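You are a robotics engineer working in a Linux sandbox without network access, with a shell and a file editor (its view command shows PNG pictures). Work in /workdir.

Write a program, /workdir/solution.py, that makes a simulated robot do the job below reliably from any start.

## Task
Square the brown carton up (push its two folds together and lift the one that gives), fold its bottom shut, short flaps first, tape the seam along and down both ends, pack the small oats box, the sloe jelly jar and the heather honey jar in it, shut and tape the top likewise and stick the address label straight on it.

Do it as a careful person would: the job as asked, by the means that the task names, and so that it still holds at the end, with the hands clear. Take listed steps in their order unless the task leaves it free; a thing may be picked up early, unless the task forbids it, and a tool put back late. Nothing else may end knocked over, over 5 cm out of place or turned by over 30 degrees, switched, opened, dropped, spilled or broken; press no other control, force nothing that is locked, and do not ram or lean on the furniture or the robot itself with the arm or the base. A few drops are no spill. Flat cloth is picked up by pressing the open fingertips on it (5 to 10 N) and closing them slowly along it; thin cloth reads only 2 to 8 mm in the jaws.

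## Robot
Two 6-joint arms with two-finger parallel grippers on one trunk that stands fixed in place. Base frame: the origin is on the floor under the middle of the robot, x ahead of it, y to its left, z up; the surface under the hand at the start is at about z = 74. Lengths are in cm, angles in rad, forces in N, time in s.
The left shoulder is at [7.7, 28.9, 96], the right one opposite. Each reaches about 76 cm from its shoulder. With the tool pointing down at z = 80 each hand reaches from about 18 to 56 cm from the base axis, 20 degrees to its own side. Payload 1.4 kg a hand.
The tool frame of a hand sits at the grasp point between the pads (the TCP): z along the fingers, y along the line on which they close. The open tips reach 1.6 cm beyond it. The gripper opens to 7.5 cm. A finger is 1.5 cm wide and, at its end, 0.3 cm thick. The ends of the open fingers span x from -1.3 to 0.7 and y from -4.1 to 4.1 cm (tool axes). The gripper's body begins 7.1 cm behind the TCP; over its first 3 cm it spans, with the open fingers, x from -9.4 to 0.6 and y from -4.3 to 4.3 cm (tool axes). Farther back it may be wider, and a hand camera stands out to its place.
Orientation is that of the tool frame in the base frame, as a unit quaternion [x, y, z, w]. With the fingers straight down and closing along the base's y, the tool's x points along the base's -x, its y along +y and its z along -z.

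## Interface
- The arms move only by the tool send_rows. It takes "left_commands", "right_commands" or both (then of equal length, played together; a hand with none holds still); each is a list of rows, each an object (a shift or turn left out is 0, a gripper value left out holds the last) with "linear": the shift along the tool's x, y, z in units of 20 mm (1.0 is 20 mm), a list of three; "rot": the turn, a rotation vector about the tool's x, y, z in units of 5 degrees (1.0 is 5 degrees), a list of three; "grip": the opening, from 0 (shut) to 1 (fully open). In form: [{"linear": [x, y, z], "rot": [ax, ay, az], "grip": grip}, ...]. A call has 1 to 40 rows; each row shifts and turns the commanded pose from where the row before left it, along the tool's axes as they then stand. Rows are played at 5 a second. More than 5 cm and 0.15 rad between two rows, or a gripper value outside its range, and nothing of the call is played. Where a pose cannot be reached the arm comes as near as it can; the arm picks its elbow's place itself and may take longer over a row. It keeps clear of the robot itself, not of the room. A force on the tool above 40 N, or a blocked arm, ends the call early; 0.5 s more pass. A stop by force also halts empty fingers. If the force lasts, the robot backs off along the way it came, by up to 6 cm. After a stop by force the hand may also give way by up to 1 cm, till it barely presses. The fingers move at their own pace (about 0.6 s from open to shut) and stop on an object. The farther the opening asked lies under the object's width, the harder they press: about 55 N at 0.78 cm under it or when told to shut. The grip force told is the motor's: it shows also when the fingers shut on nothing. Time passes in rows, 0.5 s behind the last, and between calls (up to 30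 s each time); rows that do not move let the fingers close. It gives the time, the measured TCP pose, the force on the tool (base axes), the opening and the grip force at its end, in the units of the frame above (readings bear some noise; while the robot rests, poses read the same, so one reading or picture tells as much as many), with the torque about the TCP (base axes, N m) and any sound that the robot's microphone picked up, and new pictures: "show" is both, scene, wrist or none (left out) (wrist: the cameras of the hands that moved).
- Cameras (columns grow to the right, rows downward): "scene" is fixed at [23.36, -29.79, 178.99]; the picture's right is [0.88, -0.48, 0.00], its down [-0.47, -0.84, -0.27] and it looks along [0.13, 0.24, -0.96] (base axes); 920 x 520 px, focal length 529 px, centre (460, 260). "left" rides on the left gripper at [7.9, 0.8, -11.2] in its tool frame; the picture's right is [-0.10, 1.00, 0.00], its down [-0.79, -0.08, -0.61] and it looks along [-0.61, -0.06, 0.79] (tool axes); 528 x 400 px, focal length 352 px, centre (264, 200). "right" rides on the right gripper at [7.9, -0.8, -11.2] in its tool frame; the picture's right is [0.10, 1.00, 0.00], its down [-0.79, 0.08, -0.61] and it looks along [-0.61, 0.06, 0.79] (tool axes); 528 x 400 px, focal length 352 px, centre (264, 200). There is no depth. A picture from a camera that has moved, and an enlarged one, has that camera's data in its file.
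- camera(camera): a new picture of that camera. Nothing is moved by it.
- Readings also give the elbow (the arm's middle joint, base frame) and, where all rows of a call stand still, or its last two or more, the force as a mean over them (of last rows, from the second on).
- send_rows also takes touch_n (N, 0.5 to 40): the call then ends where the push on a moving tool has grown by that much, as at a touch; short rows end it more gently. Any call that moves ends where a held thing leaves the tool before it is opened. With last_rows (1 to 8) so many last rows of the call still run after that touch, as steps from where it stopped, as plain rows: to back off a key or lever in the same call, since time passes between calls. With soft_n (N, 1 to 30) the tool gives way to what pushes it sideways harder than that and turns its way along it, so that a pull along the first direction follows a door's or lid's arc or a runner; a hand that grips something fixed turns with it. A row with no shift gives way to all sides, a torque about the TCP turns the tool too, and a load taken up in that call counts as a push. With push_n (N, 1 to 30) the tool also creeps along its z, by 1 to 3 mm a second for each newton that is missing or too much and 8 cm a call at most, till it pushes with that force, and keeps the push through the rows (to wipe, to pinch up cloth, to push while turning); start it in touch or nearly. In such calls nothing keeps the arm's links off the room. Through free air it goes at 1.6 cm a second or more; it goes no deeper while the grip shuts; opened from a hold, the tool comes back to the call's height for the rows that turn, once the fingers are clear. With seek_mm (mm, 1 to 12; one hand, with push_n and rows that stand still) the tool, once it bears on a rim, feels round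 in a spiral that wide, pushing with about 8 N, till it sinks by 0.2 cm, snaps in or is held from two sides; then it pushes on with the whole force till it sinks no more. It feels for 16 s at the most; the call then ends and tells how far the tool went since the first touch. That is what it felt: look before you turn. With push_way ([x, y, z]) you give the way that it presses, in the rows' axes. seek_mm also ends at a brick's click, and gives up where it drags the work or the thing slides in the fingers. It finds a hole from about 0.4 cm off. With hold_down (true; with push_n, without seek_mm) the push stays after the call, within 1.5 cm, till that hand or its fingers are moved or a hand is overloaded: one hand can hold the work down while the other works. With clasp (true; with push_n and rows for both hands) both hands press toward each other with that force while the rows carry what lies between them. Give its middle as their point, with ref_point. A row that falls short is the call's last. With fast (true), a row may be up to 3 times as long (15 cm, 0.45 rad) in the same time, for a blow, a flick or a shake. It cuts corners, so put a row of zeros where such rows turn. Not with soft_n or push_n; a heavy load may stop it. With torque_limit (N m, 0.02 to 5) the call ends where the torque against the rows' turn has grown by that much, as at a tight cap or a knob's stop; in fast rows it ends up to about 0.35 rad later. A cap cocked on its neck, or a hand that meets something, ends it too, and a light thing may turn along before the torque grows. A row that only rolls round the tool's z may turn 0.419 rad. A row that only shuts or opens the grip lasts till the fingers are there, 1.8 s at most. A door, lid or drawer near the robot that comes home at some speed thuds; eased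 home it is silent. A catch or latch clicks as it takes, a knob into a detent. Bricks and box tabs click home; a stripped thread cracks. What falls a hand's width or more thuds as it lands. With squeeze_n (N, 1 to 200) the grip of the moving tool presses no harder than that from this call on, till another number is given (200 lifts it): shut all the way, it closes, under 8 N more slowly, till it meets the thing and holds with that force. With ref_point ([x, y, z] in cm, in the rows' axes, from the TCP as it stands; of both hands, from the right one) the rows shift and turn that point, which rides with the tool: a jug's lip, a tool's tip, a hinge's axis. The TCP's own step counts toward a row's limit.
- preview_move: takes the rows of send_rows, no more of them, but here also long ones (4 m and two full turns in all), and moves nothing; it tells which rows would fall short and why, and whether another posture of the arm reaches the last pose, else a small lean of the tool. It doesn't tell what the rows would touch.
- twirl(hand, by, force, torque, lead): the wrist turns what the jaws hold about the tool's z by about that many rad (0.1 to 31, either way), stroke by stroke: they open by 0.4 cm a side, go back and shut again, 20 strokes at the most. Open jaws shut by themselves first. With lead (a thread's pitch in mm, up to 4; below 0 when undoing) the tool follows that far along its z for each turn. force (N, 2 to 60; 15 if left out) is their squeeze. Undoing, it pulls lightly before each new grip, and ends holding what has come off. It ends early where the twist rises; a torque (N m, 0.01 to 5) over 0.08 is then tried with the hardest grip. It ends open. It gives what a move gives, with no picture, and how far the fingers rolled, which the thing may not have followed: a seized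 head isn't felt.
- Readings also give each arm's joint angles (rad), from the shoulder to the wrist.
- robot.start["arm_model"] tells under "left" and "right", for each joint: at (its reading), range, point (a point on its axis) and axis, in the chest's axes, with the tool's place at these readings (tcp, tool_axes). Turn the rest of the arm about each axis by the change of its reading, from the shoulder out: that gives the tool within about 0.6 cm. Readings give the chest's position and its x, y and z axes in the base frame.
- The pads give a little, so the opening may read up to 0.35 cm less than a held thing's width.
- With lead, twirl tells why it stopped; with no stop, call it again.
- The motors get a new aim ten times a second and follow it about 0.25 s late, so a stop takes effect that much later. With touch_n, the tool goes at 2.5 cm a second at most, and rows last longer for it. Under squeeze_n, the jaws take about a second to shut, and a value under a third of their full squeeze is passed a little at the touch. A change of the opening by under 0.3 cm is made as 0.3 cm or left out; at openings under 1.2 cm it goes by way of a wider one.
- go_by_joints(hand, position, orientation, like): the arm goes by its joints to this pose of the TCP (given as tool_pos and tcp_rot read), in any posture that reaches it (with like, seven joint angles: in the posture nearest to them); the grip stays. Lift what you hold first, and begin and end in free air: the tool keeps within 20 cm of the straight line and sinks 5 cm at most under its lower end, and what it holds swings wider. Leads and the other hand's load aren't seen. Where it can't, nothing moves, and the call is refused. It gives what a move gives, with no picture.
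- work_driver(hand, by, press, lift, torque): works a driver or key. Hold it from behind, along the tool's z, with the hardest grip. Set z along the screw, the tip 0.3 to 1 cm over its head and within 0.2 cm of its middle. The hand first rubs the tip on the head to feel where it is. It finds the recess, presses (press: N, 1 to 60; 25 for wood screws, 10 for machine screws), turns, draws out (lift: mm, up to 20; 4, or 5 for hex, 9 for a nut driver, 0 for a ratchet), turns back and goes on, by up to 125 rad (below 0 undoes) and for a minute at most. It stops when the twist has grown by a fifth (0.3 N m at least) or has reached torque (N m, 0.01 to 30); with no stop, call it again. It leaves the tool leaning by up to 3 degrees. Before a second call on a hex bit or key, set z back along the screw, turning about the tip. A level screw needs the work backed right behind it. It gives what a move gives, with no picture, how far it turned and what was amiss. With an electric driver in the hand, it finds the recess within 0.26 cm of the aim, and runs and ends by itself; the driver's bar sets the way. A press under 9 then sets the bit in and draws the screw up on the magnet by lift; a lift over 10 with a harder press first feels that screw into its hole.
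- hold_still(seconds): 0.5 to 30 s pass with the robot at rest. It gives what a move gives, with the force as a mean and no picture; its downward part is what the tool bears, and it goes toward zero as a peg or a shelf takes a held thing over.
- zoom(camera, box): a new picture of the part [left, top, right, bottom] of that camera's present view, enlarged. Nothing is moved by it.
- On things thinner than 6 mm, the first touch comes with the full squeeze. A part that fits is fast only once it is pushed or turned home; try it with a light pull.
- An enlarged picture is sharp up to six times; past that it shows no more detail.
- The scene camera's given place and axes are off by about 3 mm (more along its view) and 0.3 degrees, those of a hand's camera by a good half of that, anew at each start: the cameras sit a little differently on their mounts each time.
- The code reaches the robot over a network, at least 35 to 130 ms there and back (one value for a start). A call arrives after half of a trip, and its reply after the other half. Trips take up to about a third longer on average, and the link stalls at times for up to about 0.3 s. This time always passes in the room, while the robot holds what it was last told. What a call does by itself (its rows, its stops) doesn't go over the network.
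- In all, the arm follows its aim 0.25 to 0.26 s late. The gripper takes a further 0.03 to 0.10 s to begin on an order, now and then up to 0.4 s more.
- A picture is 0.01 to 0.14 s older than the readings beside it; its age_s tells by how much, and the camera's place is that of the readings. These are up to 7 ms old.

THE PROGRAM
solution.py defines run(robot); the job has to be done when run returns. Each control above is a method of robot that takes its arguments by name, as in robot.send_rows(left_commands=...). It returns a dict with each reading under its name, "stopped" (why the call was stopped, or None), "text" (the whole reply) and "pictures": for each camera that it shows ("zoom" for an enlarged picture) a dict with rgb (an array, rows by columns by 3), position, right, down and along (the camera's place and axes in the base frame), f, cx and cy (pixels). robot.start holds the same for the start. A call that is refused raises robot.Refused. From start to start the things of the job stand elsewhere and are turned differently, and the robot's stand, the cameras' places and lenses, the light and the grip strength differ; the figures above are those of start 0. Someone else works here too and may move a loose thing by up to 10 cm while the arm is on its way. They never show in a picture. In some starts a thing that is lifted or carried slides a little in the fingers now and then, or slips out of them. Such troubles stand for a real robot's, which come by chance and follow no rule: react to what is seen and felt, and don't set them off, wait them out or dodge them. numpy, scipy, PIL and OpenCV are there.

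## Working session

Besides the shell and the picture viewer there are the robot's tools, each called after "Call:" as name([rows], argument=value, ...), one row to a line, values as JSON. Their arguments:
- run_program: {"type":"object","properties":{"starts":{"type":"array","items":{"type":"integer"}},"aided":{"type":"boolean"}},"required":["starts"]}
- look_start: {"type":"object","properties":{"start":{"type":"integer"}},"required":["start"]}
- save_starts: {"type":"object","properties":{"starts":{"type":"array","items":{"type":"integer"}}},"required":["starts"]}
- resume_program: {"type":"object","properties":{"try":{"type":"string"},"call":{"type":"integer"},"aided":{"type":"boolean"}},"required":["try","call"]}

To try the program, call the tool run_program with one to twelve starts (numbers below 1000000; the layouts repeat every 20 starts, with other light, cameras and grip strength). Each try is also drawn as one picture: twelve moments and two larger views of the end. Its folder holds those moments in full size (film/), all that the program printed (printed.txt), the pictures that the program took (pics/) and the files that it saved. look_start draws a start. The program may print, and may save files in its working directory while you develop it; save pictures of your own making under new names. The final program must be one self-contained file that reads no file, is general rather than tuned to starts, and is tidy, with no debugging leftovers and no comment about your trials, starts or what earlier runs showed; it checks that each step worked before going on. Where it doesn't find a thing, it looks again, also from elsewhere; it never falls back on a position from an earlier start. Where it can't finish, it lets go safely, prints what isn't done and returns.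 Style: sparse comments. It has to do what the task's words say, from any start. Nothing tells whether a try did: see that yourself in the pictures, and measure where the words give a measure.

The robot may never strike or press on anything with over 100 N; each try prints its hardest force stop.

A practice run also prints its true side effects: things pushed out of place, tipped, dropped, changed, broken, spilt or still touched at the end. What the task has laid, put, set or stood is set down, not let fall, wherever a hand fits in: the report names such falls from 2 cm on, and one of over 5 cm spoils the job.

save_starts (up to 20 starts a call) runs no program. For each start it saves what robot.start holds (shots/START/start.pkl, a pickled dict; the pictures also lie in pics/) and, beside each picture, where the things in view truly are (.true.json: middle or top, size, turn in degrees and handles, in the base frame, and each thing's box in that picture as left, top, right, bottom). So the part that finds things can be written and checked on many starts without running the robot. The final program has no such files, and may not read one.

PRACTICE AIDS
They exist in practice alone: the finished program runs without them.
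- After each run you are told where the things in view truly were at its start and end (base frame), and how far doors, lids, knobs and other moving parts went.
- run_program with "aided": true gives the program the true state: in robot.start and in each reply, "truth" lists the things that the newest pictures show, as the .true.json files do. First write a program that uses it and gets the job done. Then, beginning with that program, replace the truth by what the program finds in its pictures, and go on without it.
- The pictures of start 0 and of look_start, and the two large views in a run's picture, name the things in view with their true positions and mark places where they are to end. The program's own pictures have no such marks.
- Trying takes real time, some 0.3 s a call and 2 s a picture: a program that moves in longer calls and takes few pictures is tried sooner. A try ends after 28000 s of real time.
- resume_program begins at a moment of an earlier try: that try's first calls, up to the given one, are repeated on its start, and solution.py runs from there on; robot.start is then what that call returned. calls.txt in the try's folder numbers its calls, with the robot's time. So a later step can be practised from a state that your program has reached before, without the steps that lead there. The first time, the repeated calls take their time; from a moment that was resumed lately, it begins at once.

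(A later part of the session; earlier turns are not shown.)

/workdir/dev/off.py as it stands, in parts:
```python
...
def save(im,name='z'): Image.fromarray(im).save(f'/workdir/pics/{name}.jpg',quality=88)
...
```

```bash
cd /workdir/dev; cat ../runs/143_start113/log.txt | cut -c1-250; cat s_look.py
```

```text
-- ck 0 call 0 real 0
== look_round () t0
   calibrated 0.678951 [-0.3  0.8  0.1  0.8  2.  -3.2] [ 0.26  1.08 -0.54] [-0.   0.2 -0.7 -0.3 -0.9 -0.9] [0.13 0.46 0.07]
-- ck 1 call 28 real 66
== prepare () t50
   look#22 slr [0.76] d0.11 o[ 40.  -27.2  74.6] yaw-86 th2 err[0.3 0.5] 0 th-0 flaps 0 0 nan -0 / -0 0 0 -0
   sites [ 38. -13.] [35. -9.] 24.0 41.0
   place 0.7 [ 40.5 -15. ] -81 False
   move oats [33.86 13.81  0.9 ] [34.   22.5  -0.35]
   take oats 2.0
FAILED the oats was not found again


# ---------------------------------------------------------------- looking about

UNSEEN = [block(pose((55, -20, TABLE)), (80, 150, 20)), block(pose((75, -20, TABLE)), (50, 150, 56))]
HOME = vec(0.56, 0.3, 1.5, 1.31, 1.56, 0.56)
SKEW_SPREAD = np.r_[np.radians([0.7, 1, 1.3, 2, 1.2, 4]), 0.6, 0.6, 0.5]


def carried(pic, T):
    return {**pic, "position": apply(T, pic["position"]), **{key: T[:3, :3] @ pic[key] for key in ("right", "down", "along")}}


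def skewed(hand, p):
    """Joint offsets p[:6], with the foot moved so that the tool at home is off by p[6:]."""
    moved = chain(hand, HOME, np.r_[p[:6], 0, 0, 0])[0] - chain(hand, HOME, AS_READ)[0]
    return np.r_[p[:6], p[6:] - moved[:3, 3]]


def vantages(hand, target, distances, slopes):
    """Poses, with their joint readings, that have the target in the free part of the hand's picture."""
    eye, camera = mount(hand)
    for slope, around, roll in itertools.product(np.radians(slopes), *[np.radians(np.arange(0, 360, 20))] * 2):
        back = heading(around) * math.cos(slope) + Z * math.sin(slope)
        R = axes(-back, x=heading(roll)) @ turn(X, -0.27) @ camera.T
        for distance in distances:
            T = tip(target + distance * back, R, eye)
            q, room = solve(hand, T)
            if room > 0.12 and q[0] > -1.2:
                yield T, q


def hidden(eye, points, cloud):
    """The share of the points that the balls hide from this eye."""
    rays, centres = points - eye, cloud[:, :3] - eye
    along = rays @ centres.T / np.linalg.norm(rays, axis=1)[:, None]
    return ((centres ** 2).sum(1) - along ** 2 < (cloud[:, 3] + 1.5) ** 2).any(1).mean()


def varied(carton, x):
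    rise = SHORT * (math.sin(x[3]) - math.sin(carton.angle)) * carton.b[2]
    return Carton(pose(carton.o + vec(x[0], x[1], rise), turn(Z, x[2]) @ carton.T[:3, :3]), x[3], zip(HINGE, x[4:]), carton.lower)


def track(views, guess, loose=2.0, shear=0.03, bend=0.15):
    """The carton as the views show it, the share of its outline that was met and its doubt in cm."""
    start = vec(0, 0, 0, guess.angle, *guess.flaps.values())
    x, doubt, share = fit(views, lambda x: varied(guess, x).panels().values(), start, [loose, loose, loose / 15, shear] + [bend] * 4, "brown",
                          (1.5 * loose, loose, 1.2, 0.7, 0.4))
    return varied(guess, x), share, max(doubt[:4] * (1, 1, 11, 7))


def hunt(views, guess, count=4):
    """The places and turns on the table at which the most of this carton would be brown in the views."""
    points = np.unique((guess.cloud()[:, :3] - guess.o).round(), axis=0)[::2]
    places, found = guess.o + vec(*itertools.product(*[np.arange(-24, 25, 2)] * 2, [0])), []
    for k in np.radians(np.arange(-84, 91, 12)):
        p, score = places[:, None] + points @ turn(Z, k).T, 0
        for view in views:
            uv = np.nan_to_num(project(view.pic, p))
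            score += (view.clear(uv, (p - view.eye) @ view.pic["along"]) * (view.read("brown", uv) - 0.6)).mean(1)
        found.append((score.max(), guess.but(pose(places[score.argmax()], turn(Z, k) @ guess.T[:3, :3]))))
    return [carton for _, carton in sorted(found, key=lambda f: -f[0])[:count]]


class Seer(Mover):
    def __init__(self, robot):
        super().__init__(robot)
        self.grey, self.places, self.rim, self.maybe, self.missed, self.slack = {}, {}, [], [], [], 0.03
        self.scene = robot.start["pictures"]["scene"]

    def view(self, camera, box=None, pic=None):
        pic = pic or self.picture(camera, box)
        if camera not in self.grey:
            self.grey[camera] = table_colour([pic, self.robot.start["pictures"][camera]])
        grown = lambda cloud, by: cloud + vec(0, 0, 0, by)
        hiding = np.vstack([grown(self.cloud(h)[:2 * len(FINGER)], 0.35) if h == camera else grown(self.cloud(h), 1.3) for h in SIDE])
        if camera in SIDE:
            pic = carried(pic, self.at(camera) @ inv(self.reading(camera)))
        view = View(pic, self.grey[camera], hiding)
        view.hide([BODY])
        view.hide(self.rim, 0, 99)
        view.hand = camera if camera in SIDE else None
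        if view.hand:
            view.tool, view.q = self.at(camera), solve(camera, self.at(camera))[0]
            view.cover[300:] = 0
        return view

    def views_of(self, target, span, hands=SIDE):
        """An enlarged scene picture round the target, and one of each hand that has it before its camera."""
        views, size = [], vec(*self.scene["rgb"].shape[1::-1])
        middle = project(self.scene, target)
        half = size / size[1] * min(size[1], self.scene["f"] * span / ((target - self.scene["position"]) @ self.scene["along"])) / 2
        if (np.abs(middle - size / 2) < size / 2 + 10).all():
            middle = np.clip(middle, half, size - half)
            views.append(self.view("scene", [*(middle - half), *(middle + half)]))
        for hand in hands:
            eye, camera = mount(hand)
            x, y, z = camera.T @ (apply(inv(self.at(hand)), target) - eye)
            if 8 < z < 60 and abs(x) < 0.75 * z + span / 8 and abs(y + 0.15 * z) < 0.42 * z + span / 8:
                views.append(self.view(hand))
        return views

    def vantage(self, hand, target, distances, price, other, slopes=(85, 70, 55, 42)):
        blocks = self.around() + (self.carton.blocks() if self.carton else [])
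        variants = [(price(T, q), T) for T, q in vantages(hand, target, distances, slopes)]
        for _, T in sorted(variants, key=lambda v: v[0]):
            if margin(hand, T, blocks, self.width(hand), self.load[hand], other=other + vec(0, 0, 0, 3)) > 3:
                return T
        return self.at(hand)

    def watch(self, targets, distances, shown, hands=SIDE):
        """Takes the hands to where each sees its target and hides little of the `shown` points from the scene camera."""
        at = {h: self.at(h) for h in SIDE}
        for h in hands:
            here = solve(h, at[h])[0]
            price = lambda T, q: 4 * hidden(self.scene["position"], shown, balls(h, T)) + 0.25 * np.linalg.norm(q - here) - SIDE[h] * (T[1, 3] - targets[h][1]) / 60
            at[h] = self.vantage(h, targets[h], distances, price, self.cloud(OTHER[h], at[OTHER[h]]))
        self.travel(**{h: at[h] for h in hands})

    def park(self, *hands, facing=None, clear=np.zeros((0, 4))):
        """Takes idle hands out of the way, to where they watch the carton, if need be from a given side."""
        carton, at = self.carton, {h: self.at(h) for h in SIDE}
        shown, work = carton.cloud()[::3, :3], np.array([[*carton.o[:2], TABLE + 20, 17]])
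        for h in hands or SIDE:
            here = solve(h, at[h])[0]
            price = lambda T, q: (5 * hidden(self.scene["position"], shown, balls(h, T)) + 0.2 * np.linalg.norm(q - here) + 0.4 * abs(q[4] - 1.57)
                                  + max(0, 26 - SIDE[h] * (T[1, 3] - carton.o[1])) / 8 + max(0, 6 - between(balls(h, T), work)) / 2
                                  + (0 if facing is None else 8 * max(0, 0.7 - unit(apply(T, mount(h)[0]) - carton.o) @ facing)))
            at[h] = self.vantage(h, carton.o, (36, 44, 52), price, np.vstack([self.cloud(OTHER[h], at[OTHER[h]]), clear]), (62, 48, 35, 24))
        self.travel(**{h: at[h] for h in hands or SIDE})

    def glance(self, *guesses, loose=2.0, **spreads):
        """The likeliest of these guesses at the carton, as seen from where the hands are; None if that is unclear."""
        guesses = guesses or [self.carton]
        self.views = self.views_of(guesses[0].o, 50)
        spreads = {"shear": self.slack, **spreads}
        found = [track(self.views, guess, loose, **spreads) for guess in guesses] if self.views else [(None, 0, 9)]
        carton, share, doubt = max(found, key=lambda f: f[1])
        self.report(carton, [f[1] for f in found], doubt)  #D
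        return carton if share > 0.4 and doubt < 0.3 else None

    def look(self, *guesses, hands=SIDE, **spreads):
        """Finds the carton again, if need be from elsewhere and far from where it should be."""
        guesses = guesses or self.maybe or [self.carton]
        if guesses is self.maybe:
            spreads["loose"] = 3.0
        found = self.glance(*guesses, **spreads)
        self.carton = found or guesses[0]
        if not found and hands:
            self.park(*hands)
            found = self.glance(*guesses, **spreads)
        if not found:
            views = [self.view(camera) for camera in ("scene", *SIDE)]
            starts = [start for guess in guesses for start in hunt(views, guess)]
            carton, share, doubt = max((track(views, start, **{**spreads, "loose": 3.0}) for start in starts), key=lambda f: f[1])
            print('   wide search', share, doubt)  #D
            found = self.glance(carton, **spreads) or (carton if share > 0.35 else None)
        if not found:
            raise Amiss("the carton is not where or as it should be")
        self.carton, self.maybe = found, []
        return found

    def approach(self, left=None, right=None, **how):
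        """Travels to the carton, and makes sure that it still lies as it did."""
        self.travel(left, right, **how)
        before = self.carton
        seen = self.glance(loose=1.0, bend=0.05)
        if not seen and self.views and track(self.views, before, 0.3)[1] < 0.2:
            raise Amiss("the carton has been moved")
        if seen:
            self.carton = before.but(seen.T, seen.angle)
            if np.abs(self.carton.cloud() - before.cloud()).max() > 2.2:
                raise Amiss("the carton has been moved")

    def find(self, name, hand, near=None):
        """Looks for a thing where it was, and then everywhere. The hand's own camera has the last word."""
        layer, parts = LOOKS[name][:2]
        near = self.places[name] if near is None else near
        target = vec(*near[:2], TABLE + 4)
        for k in range(4):
            if k:
                self.watch({hand: target}, (20 + 8 * k,), target[None], [hand])
            views = self.views_of(target, 40, [hand]) if k < 2 else [self.view(camera) for camera in ("scene", *SIDE)]
            for view in views:
                view.hide([part for other, x in self.places.items() if other != name for part in lay(x, LOOKS[other][3])], 0)
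                view.hide([part for part in self.carton.panels().values() if part[0][2, 3] > TABLE + 3], 0)
            x = spot(views, name, [(c - 14, c + 14) for c in near[:2]] if k < 2 else None) if views else None
            if x is not None:
                for own in [v for v in views if v.hand == hand and k == 0 and name != "label"]:
                    finer, doubt, share = fit([own], lambda x: lay(x, parts), x, (1, 1, 0.1), layer, (1.2, 0.7, 0.4))
                    x = finer if share > 0.4 else x
                self.report_thing(name, x, k)  #D
                return self.note(name, x)
        raise Failed(f"the {name} was not found again")

    def note(self, name, x):
        self.places[name] = x
        self.things[name] = [block(frame, size, 2.4 if LOOKS[name][3] is JAR else 0) for frame, size in lay(x, LOOKS[name][3])]

    def calibrate(self, views, flat):
        """Looks at the flat carton from many postures, to learn how far the arms lie off their readings."""
        target, used = apply(on_table(flat), 7.5 * X), {h: [] for h in SIDE}
        for _ in range(5):
            at = {h: self.at(h) for h in SIDE}
            for h in SIDE:
                price = lambda T, q: 0.3 * np.linalg.norm(q - HOME) - min((np.linalg.norm((q - p) * (1.5, 1.5, 1.5, 1, 1, 0.6)) for p in used[h]), default=0)
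                at[h] = self.vantage(h, target, (28, 36, 44), price, self.cloud(OTHER[h], at[OTHER[h]]))
                used[h].append(solve(h, at[h])[0])
            self.travel(**at)
            views += [self.view(h) for h in SIDE]
        self.watch({h: target for h in SIDE}, (40, 48), np.array([frame[:3, 3] for frame, _ in lying(flat, flat[2], 0).panels().values()]))
        views += self.views_of(target, 55)
        skew = lambda x, h: skewed(h, x[3:12] if h == "left" else x[12:])
        warp = lambda x, v: v.tool @ inv(chain(v.hand, v.q, skew(x, v.hand))[0]) if v.hand else np.eye(4)
        x, doubt, share = fit(views, lambda x: lay(x, LOOKS["flat"][1]), np.r_[flat, np.zeros(18)], np.r_[1, 1, 0.1, SKEW_SPREAD, SKEW_SPREAD],
                              "brown", (6, 4, 3, 2, 1.2, 0.7, 0.4), warp=warp)
        print('   calibrated', share, np.degrees(x[3:9]).round(1), x[9:12], np.degrees(x[12:18]).round(1), x[18:])  #D
        for view in views:
            view.pic = carried(view.pic, inv(warp(x, view)))
            view.eye = view.pic["position"]
        aims = {h: as_read(h, self.aim[h]) for h in SIDE}
        SKEW.update({h: skew(x, h) for h in SIDE})
        self.aim = {h: as_true(h, aims[h]) for h in SIDE}
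        return x[:3]

    def survey(self):
        self.things["unseen"] = UNSEEN
        table = vec(*itertools.product(range(25, 70, 8), range(-65, 30, 8), [TABLE]))
        rounds = [{"left": vec(x, left, TABLE), "right": vec(x, right, TABLE)} for x, left, right in ((42, 15, -60), (58, 5, -35), (30, 20, -55), (55, 25, -65))]
        views, flat = [], None
        for targets in rounds:
            self.watch(targets, (40, 48), table)
            views += [self.view(camera) for camera in ("scene", *SIDE)]
            flat = spot([v for v in views if not v.hand], "flat")
            if flat is not None:
                break
        else:
            raise Failed("the flat carton was not found")
        flat = self.calibrate(views, flat)
        self.carton, fresh = lying(flat, flat[2], rad(2)), views
        for targets in rounds[1:] + [None]:
            for view in fresh:
                view.hide(lay(flat, LOOKS["flat"][1]) + [part for name, x in self.places.items() for part in lay(x, LOOKS[name][3])], 0.3)
            for name in ("leaflet", "label", "gun", *GOODS):
                x = None if name in self.places else spot(views, name, least=0.27 if targets and name in GOODS else 0.1)
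                if x is not None:
                    self.note(name, x)
                    for view in views:
                        view.hide(lay(x, LOOKS[name][3]), 0.3)
            missing = [name for name in ("leaflet", "label", "gun", *GOODS) if name not in self.places]
            if not missing or not targets:
                break
            self.watch(targets, (32, 40), table)
            fresh = [self.view(camera) for camera in ("scene", *SIDE)]
            views = views + fresh
        if set(missing) - {"leaflet"}:
            raise Failed("not found: " + ", ".join(missing))
        self.things["unseen"] = UNSEEN[1:] if missing else []
        near, left = table_edge(views, 0, np.arange(44, 11, -0.5)), table_edge(views, 1, np.arange(22, 60, 0.5))
        self.edge = near - 1.5 if near else 16.0
        self.rim = [(pose((self.edge + 0.7, y, TABLE - 2)), vec(3, 10, 4)) for y in range(-65, 40, 10)] if near else []
        self.end = left or max(self.places[name][1] for name in GOODS) + 3
```

```bash
cd /workdir/dev; cat s_job.py
```

```text
# ---------------------------------------------------------------- the job

def half_turned(carton):
    across = lambda flaps: {name: flaps[ACROSS[name]] for name in HINGE}
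    return Carton(carton.T @ pose(R=turn(Z, math.pi)), carton.angle, across(carton.flaps), across(carton.lower))


class Job(Labeller):
    def attempt(self, step, *given, tries=8):
        """Does a step till it tells that it has worked."""
        for self.round in range(tries):
            print(f'== {step.__name__} {given} t{self.last["time"]:.0f}')  #D
            try:
                if step(*given):
                    return
                reason = "it did not work"
            except Amiss as error:
                reason = str(error)
                print('   AMISS', reason[:100])  #D
                self.recover()
        raise Failed(reason)

    def recover(self):
        """Frees the hands and takes them back, to see how things stand."""
        for _ in range(3):
            try:
                for hand in SIDE:
                    if self.held[hand] and self.width(hand) < LOADS[self.held[hand][0]][1] - 1:
                        name, hold = self.held[hand]
                        lost = self.at(hand) @ inv(hold)
                        self.unload(hand)
                        self.note(name, vec(*lost[:2, 3], azimuth(lost[:3, 0])))
                free = [h for h in SIDE if not self.held[h] and not (h == "left" and self.sticky)]
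                if free:
                    self.play({h: [self.at(h)] * 2 for h in free}, {h: min(OPENING, self.width(h) + 1.5) for h in free})
                self.rise(5)
                for hand in SIDE:
                    if self.held[hand]:
                        self.put(hand, self.homes[self.held[hand][0]])
                return self.park("right") if self.sticky else self.park()
            except Amiss:
                continue

    def prepare(self):
        self.look(bend=0.01)
        for name in GOODS if self.round else ():
            self.find(name, "left")
        x = max(35, self.edge + 8.5)
        self.bench, self.dock = self.site(38, -13), self.site(x, -9 + (x - 35))
        print('   sites', self.bench, self.dock, self.edge, self.end)  #D
        return self.make_room(self.flat_spot(self.fixed()))

    def open_up(self):
        self.look(shear=0.1, bend=0.02)
        for effort in (1.1, 1.6):
            place = self.carton.angle < 0.35 and self.flat_spot(self.around(), effort)
            if place and place is not self.carton:
                self.drag(place)
        if self.carton.angle < 0.35:
            self.push_open(NOTCHES[self.round % len(NOTCHES)])
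        return self.carton.angle > 0.35

    def raise_tube(self):
        before = self.look(shear=0.15, bend=0.05)
        if before.u[2] < 0.9:
            self.stand_up(standing(self.bench, FACING, STILTS, before.angle))
            self.look(shear=0.15)
        return self.carton.u[2] > 0.9

    def square(self):
        self.look(shear=0.15)
        self.slack = 0.15
        self.shear(standing(self.bench, FACING, STILTS))
        self.park()
        return abs(self.look(shear=0.15).angle - math.pi / 2) < 0.15

    def look_at_flaps(self, hands=SIDE, **choices):
        """Looks which of these angles the flaps are nearest to."""
        return self.look(*(self.carton.but(**dict(zip(choices, np.radians(angles)))) for angles in itertools.product(*choices.values())), hands=hands, bend=0.25)

    def align(self, astray):
        """Takes the carton back to the bench if it is astray or askew."""
        if self.round < 5 and (astray or abs(wrap(azimuth(self.carton.a) - FACING)) > SLIGHT):
            self.swing_to(FACING, self.bench)
            self.park()
            self.look()

    def shut_short(self):
        """On the bottom one hand holds the light carton while the other folds; the goods weigh it down for the top."""
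        if self.round == 0:
            self.upright, self.caught = ["right", "left"], bool(self.packed)
        c = self.look_at_flaps(**{h: (deg(self.carton.flaps[h]), 30, 60) for h in self.upright if self.round})
        leans = [deg(c.flaps[name]) for name in LONG_FLAPS]
        if not self.packed:
            self.align(math.dist(c.o[:2], self.bench) > 6)
        if self.caught or max(leans) > 10 or sum(leans) > 5:
            self.spread()
            self.caught = False
            self.look()
        if self.carton.angle < rad(83) and max(self.carton.flaps[h] for h in SIDE) < rad(25) and not self.packed:
            self.square()
        for hands in [["left", "right"]] if self.packed else [[h] for h in self.upright]:
            done = self.rake({h: 112 if self.packed and h == "right" else 165 for h in hands}, None if self.packed else OTHER[hands[0]])
            self.upright, self.caught = [h for h in self.upright if h not in done], done != hands
            self.park()
            if self.caught:
                return False
            self.look(bend=0.2)
        return True

    def shut_long(self):
        """Long flaps that have been down once spring up only half way, and need no more than pressing."""
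        creased, self.creased = self.round > 0 and self.creased, False
        if self.round:
            self.look_at_flaps(**dict.fromkeys(LONG_FLAPS, (50, 90) if creased else (12, 50, 90)))
        self.align(self.carton.o[0] < 34.5 or math.dist(self.carton.o[:2], self.bench) > 7.5)
        if min(self.carton.flaps[name] for name in LONG_FLAPS) < rad(43) and not creased:
            self.fold_long()
            self.lift_off("left")
            self.hold_shut()
            self.lift_off("right")
        else:
            self.hold_shut()
        self.park("right")
        self.look(hands=["right"], bend=0.02)
        if self.round < 2 and any(self.stands_up(name) for name in LONG_FLAPS):
            raise Amiss("a long flap is not down")
        self.slack, self.creased = 0.03, True
        return self.tape()

    def tape(self):
        self.take_gun()
        self.stroke()
        self.put_gun()
        self.park("right", facing=self.carton.a)
        self.look(bend=0.05)
        return self.taped()

    def swing_to(self, yaw, place):
        """Turns the carton on the table, stroke by stroke."""
        left = wrap(yaw - azimuth(self.carton.a) - 0.5) + 0.5
        for _ in range(10):
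            if abs(left) < 0.15 and math.dist(self.carton.o[:2], place) < 4:
                return
            before = azimuth(self.carton.a)
            self.spin(place, left / max(1, math.ceil(abs(left) / 1.15)))
            left -= wrap(azimuth(self.carton.a) - before)
        raise Amiss("the carton does not turn")

    def turn_round(self):
        self.look(bend=0.05)
        self.swing_to(FACING + math.pi, self.bench)
        self.carton = half_turned(self.carton)
        return True

    def tape_other_end(self):
        self.park()
        self.look(bend=0.05)
        self.hold_shut()
        return self.tape()

    def lay_over(self):
        if self.look(bend=0.02).u[2] > 0.5:
            self.tumble(self.bench)
            self.look(bend=0.02)
        c = self.carton
        if c.u[2] < 0.5:
            self.carton = Carton(lying(c.o, azimuth(c.a), math.pi / 2).T, lower=c.flaps)
        return c.u[2] < 0.5

    def set_upright(self):
        if self.look(bend=0.05).u[2] < 0.5:
            self.tumble(self.dock)
            self.look(bend=0.05)
        return self.carton.u[2] > 0.5

    def widen(self):
        self.look()
        self.flare()
        self.carton = self.carton.but(left=-0.45, right=-0.45)
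        self.park()
        seen = self.look(bend=0.25)
        self.carton = seen.but(front=0, back=0, left=-0.45, right=-0.45)
        return max(seen.flaps[h] for h in SIDE) < -0.1

    def pack(self, name):
        self.stow(name)
        self.packed.append(name)
        return True

    def label(self):
        if not (self.sticky or self.stuck):
            self.park()
            self.look(bend=0.01)
            self.take_label()
        if not self.stuck:
            self.lay_label()
        self.press_label()
        x = self.label_on_top()
        if x is None or abs(x[2]) > 0.2:
            raise Failed("it does not lie straight on the top")
        return True

    def look_round(self):
        self.survey()
        self.homes, self.packed = dict(self.places), []
        return True

    def steps(self):
        end = lambda which: [(f"fold the {which}'s short flaps", self.shut_short), (f"fold and tape the {which}'s long flaps", self.shut_long),
                             ("turn the carton round", self.turn_round), (f"tape the {which} down its other end", self.tape_other_end)]
        return [("find the things", self.look_round), ("make room", self.prepare), ("open the carton", self.open_up), ("stand it up", self.raise_tube),
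                ("square it", self.square), *end("bottom"), ("lay it on its side", self.lay_over), ("stand it on its bottom", self.set_upright),
                ("bend its flaps out", self.widen), *[(f"pack the {name}", self.pack, name) for name in GOODS], *end("top"), ("stick the label on", self.label)]
```

```bash
cd /workdir/dev; cat s_carry.py s_pack.py job.py
```

```text
# ---------------------------------------------------------------- carrying things

GOODS = {"oats": vec(9, 5, 3.6), "sloe": vec(5.2, 5.2, 6.2), "honey": vec(5.2, 5.2, 6.2)}
ROLLER, WHEEL, WEIGHT = vec(22.9, -3.35, 2.9), 1.25, vec(11, 1, 2.9)
GRIP = pose((4.5, 0, 2.0), axes(vec(math.sin(rad(18)), 0, -math.cos(rad(18))), x=X))
GUN = vec((-4.5, 0, 2.9, 1.7), (-1.5, 0, 2.9, 1.7), (12.8, 2.6, 2.9, 3.0),
          *[(12.8 + 3.3 * math.cos(a), 2.6 + 3.3 * math.sin(a), w, 2.1) for a in np.radians(np.arange(0, 360, 45)) for w in (1.7, 4.1)],
          *[(u, v, w, 1.3) for u, v in ((23.2, -3.35), (20.5, -1.5), (18, -2.5)) for w in (1.2, 4.6)])
OATS, POT = vec(*[(x, y, 1.8, 2.0) for x in (-2.9, 0, 2.9) for y in (-0.8, 0.8)]), vec((0, 0, 2.2, 2.7), (0, 0, 4.0, 2.7))
# The balls that a thing fills, its width in the jaws, the squeeze, its weight and where that acts.
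LOADS = {"oats": (OATS, 5.0, 15, 1.5, 1.8 * Z), "sloe": (POT, 4.9, 25, 1.5, 3 * Z), "honey": (POT, 4.9, 25, 1.5, 3 * Z), "gun": (GUN, 2.4, 200, 5.0, WEIGHT)}


def holding(name, tilt, roll=0):
    """The tool's pose in the frame of one of the goods."""
    return tip((0, 0, GOODS[name][2] - 2.3), turn(X, rad(roll)) @ turn(Y, rad(tilt)) @ DOWN, vec(-0.5, 0, 1.4))


def turns_of(name):
    return [pose(R=turn(Z, rad(k))) for k in {"oats": (0, 180), "gun": (0,)}.get(name, range(0, 360, 15))]


class Carrier(Folder):
    def grasp(self, hand, name, x, holds, blocks):
        """Of (cost, hold) pairs, the best for the thing at x: its room, its turn about the thing and the hold."""
        variants = []
        for (cost, hold), spin in itertools.product(holds, turns_of(name)):
            T = on_table(x) @ spin @ hold
            tried = sum(gap(T, F)[0] < 2.5 and gap(T, F)[1] < 0.2 for F in self.missed)
            variants.append((cost + abs(solve(hand, T)[0][5]) / 4 + tried, [T, backed(T, 3.5, 1.5)], spin, hold))
        room, (_, _, spin, hold) = pick(hand, variants, blocks, opening=OPENING if name in GOODS else 6.0)
        return room, spin, hold

    def bear(self, hand, name, hold):
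        cloud, _, _, weight, centre = LOADS[name]
        self.held[hand] = name, hold
        self.load[hand], self.weight[hand] = np.column_stack([apply(inv(hold), cloud[:, :3]), cloud[:, 3]]), [(weight * Z, apply(inv(hold), centre))]

    def unload(self, hand):
        self.held[hand], self.load[hand], self.weight[hand] = None, (), ()

    def take(self, hand, name, holds, true_hold=None):
        """Picks a thing up. A `true_hold` is what the shutting jaws turn it to."""
        _, width, squeeze, _, _ = LOADS[name]
        for _ in range(4):
            before = self.places[name]
            room, spin, hold = self.grasp(hand, name, before, holds, self.around(name) + self.carton.blocks())
            print('   take', name, round(room, 1))  #D
            self.travel(**{hand: ease(hand, backed(on_table(before) @ spin @ hold, 4, 3))}, grips={hand: OPENING})
            self.find(name, hand)
            x = self.places[name]
            x[2] = before[2] + (wrap(x[2] - before[2], math.pi if name == "oats" else 2 * math.pi) if len(turns_of(name)) < 3 else 0)
            if math.dist(x[:2], before[:2]) < 2 and abs(x[2] - before[2]) < 0.2:
                break
        else:
            raise Amiss(f"the {name} does not lie still")
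        T = on_table(x) @ spin @ hold
        self.go(hand, ease(hand, backed(T, 3.5, 1.5)), speed=10)
        self.settle(hand, ease(hand, backed(T, 3.5, 1.5)), tries=1)
        self.go(hand, pose(T[:3, 3] - backed(T, 3.2, 1.3)[:3, 3]) @ self.aim[hand], speed=8)
        self.missed.append(T)
        if self.miss(hand, T)[2] < -2:
            raise Amiss(f"the hand does not get down to the {name}")
        self.settle(hand, T)
        self.jaws(hand, 0, squeeze_n=squeeze)
        show(self, 'gripped', (hand,))  #D
        if abs(self.width(hand) - width) > 0.8:
            raise Amiss(f"the {name} is not in the jaws")
        self.taken, self.missed = self.at(hand), []
        self.bear(hand, name, hold if true_hold is None else true_hold)
        del self.things[name], self.places[name]
        self.go(hand, [self.bearing(hand, T), self.bearing(hand, ease(hand, backed(T, 0, 5)))], speed=8)

    def check_hold(self, hand):
        """Sees how the thing sits in the jaws now. Tells how far it has slid, or None if that is unclear."""
        name, hold = self.held[hand]
        layer, parts = LOOKS[name][:2]
        views, tool = [self.view(hand)], self.at(hand)
        guesses = [(0, (1.3, 0.25, 0.8, 0.025, 0.08, 0.025))]
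        if name == "gun":
            layer, parts = "brown", HANDLE + disc((12.8, 2.6, 2.9), 10.7, 4.8) + slab(ROLLER, (2.4, 2.4, 4.8))
            views += self.views_of(apply(tool @ inv(hold), ROLLER), 36, [OTHER[hand]])
            guesses = [(0, (1.3, 0.25, 0.8, 0.025, 0.12, 0.025))] + [(far, (3, 1, 2, 0.2, 0.3, 0.2)) for far in (5, 9)]
        slid = lambda x: pose(x[:3], Rotation.from_rotvec(x[3:]).as_matrix()) @ inv(hold)
        for far, spread in guesses:
            x, _, share = fit(views, lambda x: [(tool @ slid(x) @ frame, size) for frame, size in parts], np.r_[far * hold[0, :3], 0, 0, 0],
                              spread, layer, (4, 4, 3, 2, 1.2, 0.7, 0.4) if far else (2.5, 2, 1.2, 0.7, 0.4))
            print('   in hand', name, x[:3], np.degrees(x[3:]).round(1), round(share, 2))  #D
            if share > 0.25:
                self.bear(hand, name, inv(slid(x)))
                return np.linalg.norm(x[:3])
        return None

    def put(self, hand, x):
        """Sets what the hand holds down on the table."""
        name, hold = self.held[hand]
        self.travel(**{hand: ease(hand, backed(on_table(x) @ hold, 0, 7))})
        self.check_hold(hand)
        T = ease(hand, on_table(x) @ self.held[hand][1])
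        self.go(hand, self.bearing(hand, backed(T, 0, 1.5)), speed=7)
        self.settle(hand, backed(T, 0, 1.5), tries=1)
        self.shift(hand, -1.8 * Z, speed=4)
        self.go(hand, backed(T, 0, -0.3), speed=4)
        self.jaws(hand, min(OPENING, self.width(hand) + 3))
        self.unload(hand)
        self.note(name, vec(*x))
        self.go(hand, ease(hand, backed(T, 4, 3)), speed=10)
        self.find(name, hand)


# ---------------------------------------------------------------- packing

BERTHS = {"oats": (1.5, 4.2), "sloe": (6.6, -3.4), "honey": (-0.4, -3.4)}
FLOOR = -4.5


def stowing(carton, name, blocks):
    """For the best holds that get the thing to its berth: the cost, and the berth with the lean that keeps the hand off the flaps."""
    (a, b), found = BERTHS[name], []
    for tilt in (0, -8, -16, -24, -32):
        variants, hold = [], holding(name, tilt)
        for lean in (6, 9, 12, 15, 18):
            berth = carton.T @ pose((a, b, FLOOR + GOODS[name][1] / 2 * math.sin(rad(lean))), turn(X, math.copysign(rad(lean), b)))
            variants.append((lean / 60, [berth @ pose(d * Z) @ hold for d in (0, 3, 6)], berth))
        room, (cost, _, berth) = pick("left", variants, blocks + carton.blocks(), opening=5.0)
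        found.append((abs(tilt) / 90 + cost + 1 - room, hold, berth))
    return [f for f in found if f[0] < min(f[0] for f in found) + 0.4]


def any_hold(name, rolls=None):
    rolls = rolls or ((0, 8, -8) if name == "oats" else (0, 8, -8, 15, -15))
    return [(abs(tilt) / 40 + abs(roll) / 10, holding(name, tilt, roll)) for tilt in (0, -16, 16, -32, 30, -45) for roll in rolls]


class Packer(Turner):
    def in_way(self, name, x, swept, carton):
        """By how much a thing at x lacks room: from the carton's way, or for the hand that is to pack it."""
        lack = 1.5 - clearance(swept, [block(*part) for part in lay(x, LOOKS[name][3])])
        if lack > 0:
            return lack
        holds = [(cost, hold) for cost, hold, _ in self.holds[name]]
        return 1.0 - self.grasp("left", name, x, holds, self.around(name) + carton.blocks())[0]

    def fetch(self, name, cramped):
        """Draws a box that lies too far off to where the hand has more room to take it, if there is such a place."""
        x, blocks = self.places[name], self.around(name) + self.carton.blocks()
        ways = []
        for far, k in itertools.product(np.arange(6, 25, 1.5), np.radians(np.arange(140, 221, 10))):
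            places = [x + s * far * heading(k) for s in np.linspace(0, 1, 4)]
            room = min(clearance(np.column_stack([apply(on_table(p), OATS[:, :3]), OATS[:, 3]]), blocks) for p in places[1:])
            if room > 0:
                ways.append((min(room, self.grasp("left", name, places[-1], any_hold(name, [0]), blocks)[0]) - far / 30, places))
        room, places = max(ways, key=lambda way: way[0], default=(cramped, None))
        if room < cramped + 0.7:
            return False
        out = unit(places[0] - places[-1])
        hook = out * (1.2 + min(GOODS[name][:2] / 2 / np.abs(turn(Z, -x[2]) @ out + 1e-6)[:2])) + (TABLE + GOODS[name][2] - 0.3) * Z
        variants = [(tilt / 30, [tip(p * [1, 1, 0] + hook, turn(Z, rad(yaw)) @ turn(Y, -rad(tilt)) @ DOWN @ turn(Z, rad(roll))) for p in places])
                    for yaw in range(-60, 31, 10) for tilt in (40, 50, 56, 62, 68) for roll in (90, -90)]
        room, (_, way) = pick("left", variants, blocks)
        print('   fetch', places[-1], max(w[0] for w in ways), round(room, 1), way[0][:3,:3].round(2).tolist())  #D
        self.travel(left=ease("left", backed(way[0], 0, 3)), grips=SHUT)
        self.settle("left", ease("left", backed(way[0], 0, 3)), tries=1)
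        self.slide("left", way, 4.5)
        self.find(name, "left", places[-1])
        return True

    def make_room(self, flat):
        """Sets goods aside that are in the way of the work, or where they could not be packed from."""
        carton = standing(self.dock, FACING, UPRIGHT).but(left=-0.5, right=-0.5)
        self.holds = {name: stowing(carton, name, self.fixed()) for name in GOODS}
        swept = [flat.but(blend(self.carton.T, flat.T, s)).cloud() for s in (0.3, 0.65, 1)] if flat is not self.carton else []
        swept += [balls("left", opening_hands(flat, self.fixed(), self.edge)[1])[:-LINKS]]
        swept += [vec((*p, TABLE + 4, 15)) for p in (self.bench, self.dock, (self.bench + flat.wall("front")[0][:2]) / 2)]
        swept = np.vstack(swept)
        waiting = list(GOODS)
        while waiting:
            grasps = {name: self.grasp("left", name, self.places[name], any_hold(name), self.around(name) + self.carton.blocks()) for name in waiting}
            name = max(waiting, key=lambda name: min(1.0, grasps[name][0]) + self.places[name][1] / 100)
            waiting.remove(name)
            x, (room, _, hold) = self.places[name], grasps[name]
            if self.in_way(name, x, swept, carton) <= 0:
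                continue
            places = [vec(*p) for p in itertools.product(np.arange(max(22, self.edge + 5), 62, 2.5), np.arange(5, self.end - 4, 2.5))]
            if room < -0.3 and name == "oats" and self.fetch(name, room):
                return False
            for p in sorted(places, key=lambda p: math.dist(p, x[:2]) + math.dist(p, (34, 24))):
                if clearance(vec((*p, TABLE + 3, 7.0)), self.around(name) + self.carton.blocks()) < 0:
                    continue
                turns = [vec(*p, k) for k in np.radians(np.arange(-180, 180, 20))]
                room, (_, _, goal) = pick("left", [(abs(solve("left", on_table(t) @ hold)[0][5]), [on_table(t) @ hold], t) for t in turns], self.around(name), opening=OPENING)
                if room > 1 and self.in_way(name, goal, swept, carton) <= 0:
                    print('   move', name, x, goal)  #D
                    self.take("left", name, [(0, hold)])
                    self.put("left", goal)
                    break
            else: print('   ! no place for', name)  #D
        return True

    def stow(self, name):
        options = stowing(self.carton, name, self.around(name))
        self.take("left", name, [(cost, hold) for cost, hold, _ in options])
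        cost, hold, berth = next(o for o in options if o[1] is self.held["left"][1])
        berth = inv(self.carton.T) @ berth
        down = lambda shift, hold: [ease("left", self.carton.T @ pose(shift) @ berth @ pose(d * Z) @ hold, inv(hold)[:3, 3]) for d in (18.5, 14, 10, 7, 3, 0)]
        self.travel(left=down(0 * Z, hold)[0])
        print('   stow', name, round(cost, 1))  #D
        for a, b in ((0, 0), (-0.8, 0.6), (0.8, 0.6), (-1.5, -0.6)):
            self.check_hold("left")
            self.look(hands=["right"], loose=1.0, bend=0.02)
            way = down(vec(a, b * np.sign(berth[1, 3]), 0), self.held["left"][1])
            self.go("left", [self.bearing("left", W) for W in way[:4]], speed=8)
            for now, then in zip(way[3:], way[4:]):
                self.settle("left", now, tries=1)
                self.go("left", then @ inv(now) @ self.aim["left"], speed=5)
            self.shift("left", -0.7 * Z, speed=4)
            short = self.at("left")[2, 3] - way[-1][2, 3]
            print('   short of the floor', round(short, 2), self.miss('left', way[-1]))  #D
            if PEEK: self.peek()  #D
            if short < 1.0:
                self.go("left", self.at("left"), grip=self.width("left") + 1.3, rest=2)
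                self.unload("left")
                return self.go("left", way[-2:0:-1], speed=10)
            self.go("left", [self.bearing("left", W) for W in way[-2::-1]], speed=10)
        raise Amiss(f"the {name} does not go down into the carton")


# ---------------------------------------------------------------- getting about

OTHER = {"left": "right", "right": "left"}


def joint_path(hand, way, step=3.0):
    qs = [np.clip(solve(hand, T)[0], LOW, HIGH) for T in way]
    path = [chain(hand, qs[0])[0]]
    for a, b in zip(qs, qs[1:]):
        n = max(1, math.ceil(np.abs(b - a) @ (30, 30, 22, 14, 10, 7) / step))
        path += [chain(hand, a + (b - a) * (i + 1) / n)[0] for i in range(n)]
    return path


def backed(T, by, up=0.0):
    return pose(T[:3, 3] - by * T[:3, 2] + up * Z, T[:3, :3])


def pick(hand, variants, blocks, enough=2.0, **how):
    """Of (cost, poses, ...) variants, the one with the best of room and cost, after its room."""
    best = -99.0, -99.0, variants[0]
    for variant in sorted(variants, key=lambda v: v[0]):
        room = enough
        for T in variant[1]:
            if room - variant[0] <= best[0]:
                break
            room = min(room, margin(hand, T, blocks, **how))
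        if room - variant[0] > best[0]:
            best = room - variant[0], room, variant
    return best[1:]


class Mover(Rig):
    """Finds ways for the hands round what stands on the table."""

    def __init__(self, robot):
        super().__init__(robot)
        self.things, self.carton, self.held = {}, None, dict.fromkeys(SIDE)
        self.load, self.weight = {h: () for h in SIDE}, {h: () for h in SIDE}

    def around(self, *skip):
        return [b for name, parts in self.things.items() if name not in skip for b in parts]

    def cloud(self, hand, T=None):
        return balls(hand, self.at(hand) if T is None else T, self.width(hand), self.load[hand])

    def bearing(self, hand, T, *loads):
        return pushing(hand, T, *self.weight[hand], *loads) if self.weight[hand] or loads else T

    def route(self, hand, goal, opening, other):
        start, blocks = self.at(hand), self.around() + (self.carton.blocks() if self.carton else [])
        room = lambda T: margin(hand, T, blocks, opening, self.load[hand], other=other)
        ends = room(start), room(goal)

        def lack(way, worst):
            most = -9.0
            for T in joint_path(hand, [start] + way)[1:-1]:
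                far = [gap(T, E)[0] + 6 * gap(T, E)[1] for E in (start, goal)]
                most = max(most, min(2.0, *(e - 0.3 + 0.25 * d for e, d in zip(ends, far))) - room(T))
                if most >= worst:
                    break
            return most

        def ways():
            yield [goal]
            off = lambda T, back, up: ease(hand, backed(T, back, up), spare=0.1)
            steps = (3, 3), (0, 6), (7, 0), (6, 8), (0, 14), (8, 18)
            for one, two in sorted(((p, q) for p in steps for q in steps), key=lambda pq: sum(pq[0] + pq[1])):
                yield [off(start, *one), off(goal, *two), goal]
            luck = np.random.default_rng(0)
            for _ in range(120):
                q = (solve(hand, start)[0] + solve(hand, goal)[0]) / 2 + luck.normal(0, 0.4, 6) - vec(0.1, 0.3, 0, 0, 0, 0)
                one, two = (steps[i] for i in luck.integers(0, 4, 2))
                yield [off(start, *one), chain(hand, np.clip(q, LOW + 0.15, HIGH - 0.15))[0], off(goal, *two), goal]
        best = 99.0, None
        for way in ways():
            short = lack(way, best[0])
            if short < best[0]:
                best = short, way
            if short <= 0:
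                break
        return best

    def travel(self, left=None, right=None, grips=None, speed=24.0, tries=2, **options):
        """Takes one hand or both through free air."""
        goals = {h: T for h, T in (("left", left), ("right", right)) if T is not None}
        grips = grips or {}
        wide = {h: max(self.width(h), grips.get(h) or 0) for h in goals}
        plans = []
        for order in [list(goals), list(goals)[::-1]][:len(goals)]:
            at, plan = {h: self.at(h) for h in SIDE}, {}
            for h in order:
                plan[h] = self.route(h, goals[h], wide[h], self.cloud(OTHER[h], at[OTHER[h]]))
                at[h] = goals[h]
            plans.append((max(short for short, _ in plan.values()), {h: way for h, (_, way) in plan.items()}))
            if plans[-1][0] <= 0:
                break
        short, ways = min(plans, key=lambda p: p[0])
        if short > 0: print('   ! tight way', round(short,1), *[(h,min((why(h,T,self.around()+(self.carton.blocks() if self.carton else []),wide[h],self.load[h],other=self.cloud(OTHER[h])) for T in joint_path(h,[self.at(h)]+w)),key=lambda t:float(t.split(':')[1]))) for h,w in ways.items()])  #D
        paths = {h: self.by_joints(h, [self.at(h)] + way, speed) for h, way in ways.items()}
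        together = len(paths) == 2 and all(
            between(*(self.cloud(h, p[min(i, len(p) - 1)]) for h, p in paths.items())) > 1.5 for i in range(max(map(len, paths.values()))))
        for part in [paths] if together else [{h: p} for h, p in paths.items()]:
            if not self.play({h: [self.bearing(h, T) for T in p] for h, p in part.items()}, grips, **options):
                if tries == 1:
                    raise Amiss("a way was out of reach")
                return self.travel(left, right, grips, speed, tries - 1, **options)

    def rise(self, by=6.0, hands=SIDE):
        self.move(**{h: self.bearing(h, ease(h, backed(self.at(h), 0, by))) for h in hands}, speed=10)
```

```bash
cd /workdir/dev; ls ../runs/143_start113/ ../runs/143_start113/pics | head -80; tail -8 ../runs/143_start113/calls.txt | cut -c1-200; cat o3.py
```

```text
../runs/143_start113/:
calls.txt
ck_0.pkl
ck_1.pkl
film
film.png
log.pkl
log.txt
pics
printed.txt
solution.py

../runs/143_start113/pics:
000_left.json
000_left.png
000_right.json
000_right.png
000_scene.json
000_scene.png
002_scene.json
002_scene.png
003_left.json
003_left.png
004_right.json
004_right.png
006_left.json
006_left.png
007_right.json
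007_right.png
010_left.json
010_left.png
011_right.json
011_right.png
014_left.json
014_left.png
015_right.json
015_right.png
019_left.json
019_left.png
020_right.json
020_right.png
023_left.json
023_left.png
024_right.json
024_right.png
026_zoom.json
026_zoom.png
027_left.json
027_left.png
028_right.json
028_right.png
031_scene.json
031_scene.png
032_left.json
032_left.png
033_right.json
033_right.png
034_zoom.json
034_zoom.png
035_left.json
035_left.png
036_right.json
036_right.png
038_zoom.json
038_zoom.png
040_left.json
040_left.png
042_zoom.json
042_zoom.png
043_left.json
043_left.png
045_scene.json
045_scene.png
046_left.json
046_left.png
047_right.json
047_right.png
049_scene.json
049_scene.png
050_left.json
38 59.4 s send_rows
39 59.5 s camera
40 59.6 s camera
41 59.7 s camera
42 61.2 s send_rows
43 61.3 s camera
44 61.5 s camera
45 61.5 s camera
exec(open('off.py').read())
r=sys.argv[1]; LG=logged(r)
ims=[np.array(Image.open(LG[int(i)-1][0]).convert('RGB')) for i in sys.argv[3:]]
ims=[im if im.shape[1]==528 else cv2.resize(im[:,116:804],(528,400),interpolation=cv2.INTER_AREA) if im.shape[1]==920 else cv2.resize(im,(528,400)) for im in ims]
grid(ims,int(sys.argv[2]),400)
```

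```bash
cd /workdir/dev; cat > m2.py <<'E'
import sys,numpy as np,cv2
from PIL import Image
r=sys.argv[1]; cols=int(sys.argv[2])
import glob
ims=[]
for n in sys.argv[3:]:
    f=glob.glob(f'/workdir/runs/{r}/pics/{int(n):03d}_*.png')[0]
    im=np.array(Image.open(f).convert('RGB'))
    im=cv2.resize(im,(int(im.shape[1]*400/im.shape[0]),400),interpolation=cv2.INTER_AREA)
    c=np.zeros((400,708,3),np.uint8) ; c[:,:im.shape[1]]=im[:,:708]; ims.append(c)
while len(ims)%cols: ims.append(np.zeros_like(ims[0]))
Image.fromarray(np.vstack([np.hstack(ims[i:i+cols]) for i in range(0,len(ims),cols)])).save('/workdir/pics/z.jpg',quality=85)
E
python3 m2.py 143_start113 2 38 40 43 46; cat see.py | sed -n 120,248p
```

```text
def boxes(parts):
    return tuple(np.array(column) for column in zip(*parts))


def fit(views, shape, start, spread, layer, reaches=(3, 2, 1.2, 0.7, 0.4), expected=None, warp=None):
    """Moves the boxes that shape(x) gives onto the outlines in the views; warp(x, view) is what a view has amiss.
    Gives x, how uncertain it is and the share of the outline that was met."""
    x, expected, prior = np.array(start, float), start if expected is None else expected, np.diag(1 / np.square(spread))
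    for reach in reaches:
        xs = np.vstack([x, x + 1e-3 * np.eye(len(x))])
        shapes = [boxes(shape(one)) for one in xs]
        J, miss, strength = [], [], []
        for view in views:
            frames, *nudged = [warp(one, view) @ F if warp else F for one, (F, _) in zip(xs, shapes)]
            box, local, uv, normal, scale = view.outline(frames, shapes[0][1])
            off, fall = view.steps(layer, uv, normal, scale, reach)
            J.append(np.column_stack([((project(view.pic, placed(F[box], local)) - uv) * normal).sum(1) / scale / 1e-3 for F in nudged]))
            miss.append(off), strength.append(ramp(fall, 0.15, 0.5))
        J, miss, strength = np.vstack(J), np.concatenate(miss), np.concatenate(strength)
        step = np.zeros(len(x))
        for width in reach * vec(1, 0.6, 0.4, 0.3):
            weight = strength / (1 + ((miss - J @ step) / width) ** 2) ** 2 / (0.25 + reach / 3) ** 2
            doubt = np.linalg.inv(J.T @ (weight[:, None] * J) + prior)
            step = doubt @ (J.T @ (weight * miss) + prior @ (expected - x))
        x += step
    return x, np.sqrt(np.diag(doubt)), (strength * (np.abs(miss - J @ step) < 0.25)).sum() / (len(miss) + 3)


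def chart(views, layer, xs, ys, z):
    """The layer as seen from above at this height, and where it is known."""
    points = np.stack([*np.meshgrid(xs, ys, indexing="ij"), np.full((len(xs), len(ys)), z)], -1)
    total, weight = np.zeros((2, len(xs), len(ys)))
    for view in views:
        uv, depth = np.nan_to_num(project(view.pic, points)), (points - view.eye) @ view.pic["along"]
        trust = view.clear(uv, depth) * np.minimum(view.pic["f"] / np.maximum(depth, 1), 10) * (view.eye[2] - z) / np.linalg.norm(points - view.eye, axis=-1)
        total, weight = total + trust * view.read(layer, uv), weight + trust
    return (total / (weight + 1e-6)).astype(np.float32), (weight > 0).astype(np.float32)


def footprint(parts, yaw, cell, n):
    mask = np.zeros((2 * n + 1,) * 2, np.uint8)
    for part in parts:
        drawn = (corners(*part) @ turn(Z, yaw).T)[:, 1::-1] / cell + n
        cv2.fillConvexPoly(mask, cv2.convexHull(np.round(16 * drawn).astype(np.int32)), 1, shift=4)
    return mask


def search(views, layer, parts, area, yaws, blind=()):
    """By how much the level parts stand out from what is round them (but for `blind`), at their best places and turns."""
    points = np.vstack([corners(*part) for part in parts])
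    radius = np.linalg.norm(points[:, :2], axis=1).max()
    cell, ring = (0.5, 1.5) if radius < 18 else (1.0, 2.0)
    n = int((radius + ring) / cell) + 1
    xs, ys = (np.arange(low - n * cell, high + n * cell, cell) for low, high in area)
    seen, known = chart(views, layer, xs, ys, TABLE + points[:, 2].mean())
    mean = lambda mask, least: np.divide(*(np.maximum(cv2.filter2D(a, -1, mask / mask.sum()), b) for a, b in ((seen, 0), (known, least))))
    scores = []
    for yaw in np.radians(yaws):
        inside = footprint(parts, yaw, cell, n)
        away = cv2.distanceTransform(1 - inside, cv2.DIST_L2, 3) * cell
        scores.append((mean(inside, 0.7) - mean((away > cell) & (away <= cell + ring) & (footprint(blind, yaw, cell, n) == 0), 0.3))[n:-n, n:-n])
    score, turns = np.max(scores, 0), np.argmax(scores, 0)
    for _ in range(3):
        i, j = np.unravel_index(score.argmax(), score.shape)
        yield score[i, j], vec(xs[n + i], ys[n + j], rad(yaws[turns[i, j]]))
        score[max(0, i - n // 2):i + n // 2, max(0, j - n // 2):j + n // 2] = -1


def disc(centre, across, height):
    return [(pose(centre, turn(Z, rad(a))), vec(across, 0.27 * across, height)) for a in range(0, 180, 30)]


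def on_table(x):
    return pose((x[0], x[1], TABLE), turn(Z, x[2]))


def lay(x, parts):
    return [(on_table(x) @ frame, size) for frame, size in parts]


def slab(centre, size):
    return [(pose(centre), vec(*size))]


def table_edge(views, axis, outward):
    """Where the table's pale rim begins along these places on an axis, or None."""
    spans = [np.arange(36, 70, 1.0), np.arange(-65, 30, 1.0)]
    spans[axis] = outward
    seen, known = (np.moveaxis(a, axis, 0) for a in chart(views, "rim", *spans, TABLE))
    both = known[4:] * known[:-4]
    share = ((seen[4:] - seen[:-4]).clip(0) * both).sum(1) / np.maximum(both.sum(1), 15)
    return spans[axis][4 + np.argmax(share > 0.3)] if share.max() > 0.3 else None


# The layer that shows a thing, its parts in that layer, the turns to try, and the room that it takes.
SHEET = pose(R=turn(Y, rad(20))) @ pose((0, 0, 14.1))
HANDLE = slab((0.6, 0.2, 2.9), (12.4, 2.4, 2.4))
JAR = slab((0, 0, 3.1), (5.2, 5.2, 6.2))
LOOKS = {
    "leaflet": ("white", slab((3, 0, 0), (6, 42, 0.1)), range(-40, 41, 5), [(SHEET @ pose(X), vec(2, 42, 28.2))] + slab((12, 0, 5), (14, 42, 10))),
    "label": ("white", slab((0, 0, 7.5), (11.4, 7.6, 0.02)), range(-90, 90, 6),
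              slab((2.6, 0, 3.7), (11.8, 12, 7.4)) + slab((0, 0, 7.5), (11.4, 7.6, 0.2))),
    "gun": ("scarlet", HANDLE + disc((13, 2.8, 5.5), 7.4, 0.1), range(0, 360, 6),
            HANDLE + disc((13, 2.8, 2.9), 10.7, 5.8) + slab((20, -2, 2.9), (9, 6, 5.8))),
    "flat": ("brown", slab((7.5, 0, 0.45), (37.2, 25.0, 0.9)), range(-150, -29, 4), []),
    "sloe": ("scarlet", disc((0, 0, 5.7), 4.6, 1.0), [0], JAR),
    "honey": ("gold", disc((0, 0, 5.7), 4.6, 1.0), [0], JAR),
    "oats": ("packet", slab((0, 0, 1.8), (9, 5, 3.6)), range(0, 180, 10), slab((0, 0, 1.8), (9, 5, 3.6))),
}
AREAS = {"leaflet": ((45, 90), (-70, 30)), "flat": ((16, 84), (-82, 42)), "gun": ((16, 72), (-82, 0)),
         **dict.fromkeys(("label", "sloe", "honey", "oats"), ((16, 77), (-25, 46)))}


def spot(views, name, area=None, least=0.1):
    """Place and turn of a thing on the table, or None."""
    layer, parts, yaws, _ = LOOKS[name]
    outline, blind = ([(SHEET, vec(0.1, 42, 28.2))], slab((14, 0, 0), (20, 60, 1))) if name == "leaflet" else (parts, ())
    best = least, None
    spot.all = []  #D
    for score, x in search(views, layer, parts, area or AREAS[name], yaws, blind):
        for start in (x, x + math.pi / 2 * Z) if name == "oats" else (x,):
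            if score > max(0.35, best[0]):
                x, doubt, share = fit(views, lambda x: lay(x, outline), start, (2, 2, 0.2 if len(yaws) > 1 else 1e-3), layer, (2, 2, 1.2, 0.7, 0.4))
                spot.all.append((round(score * share, 2), x))  #D
                if score * share > best[0] and (doubt < (0.5, 0.5, 0.06)).all():
                    best = score * share, x
    spot.last = best[0]  #D
    return best[1]
```

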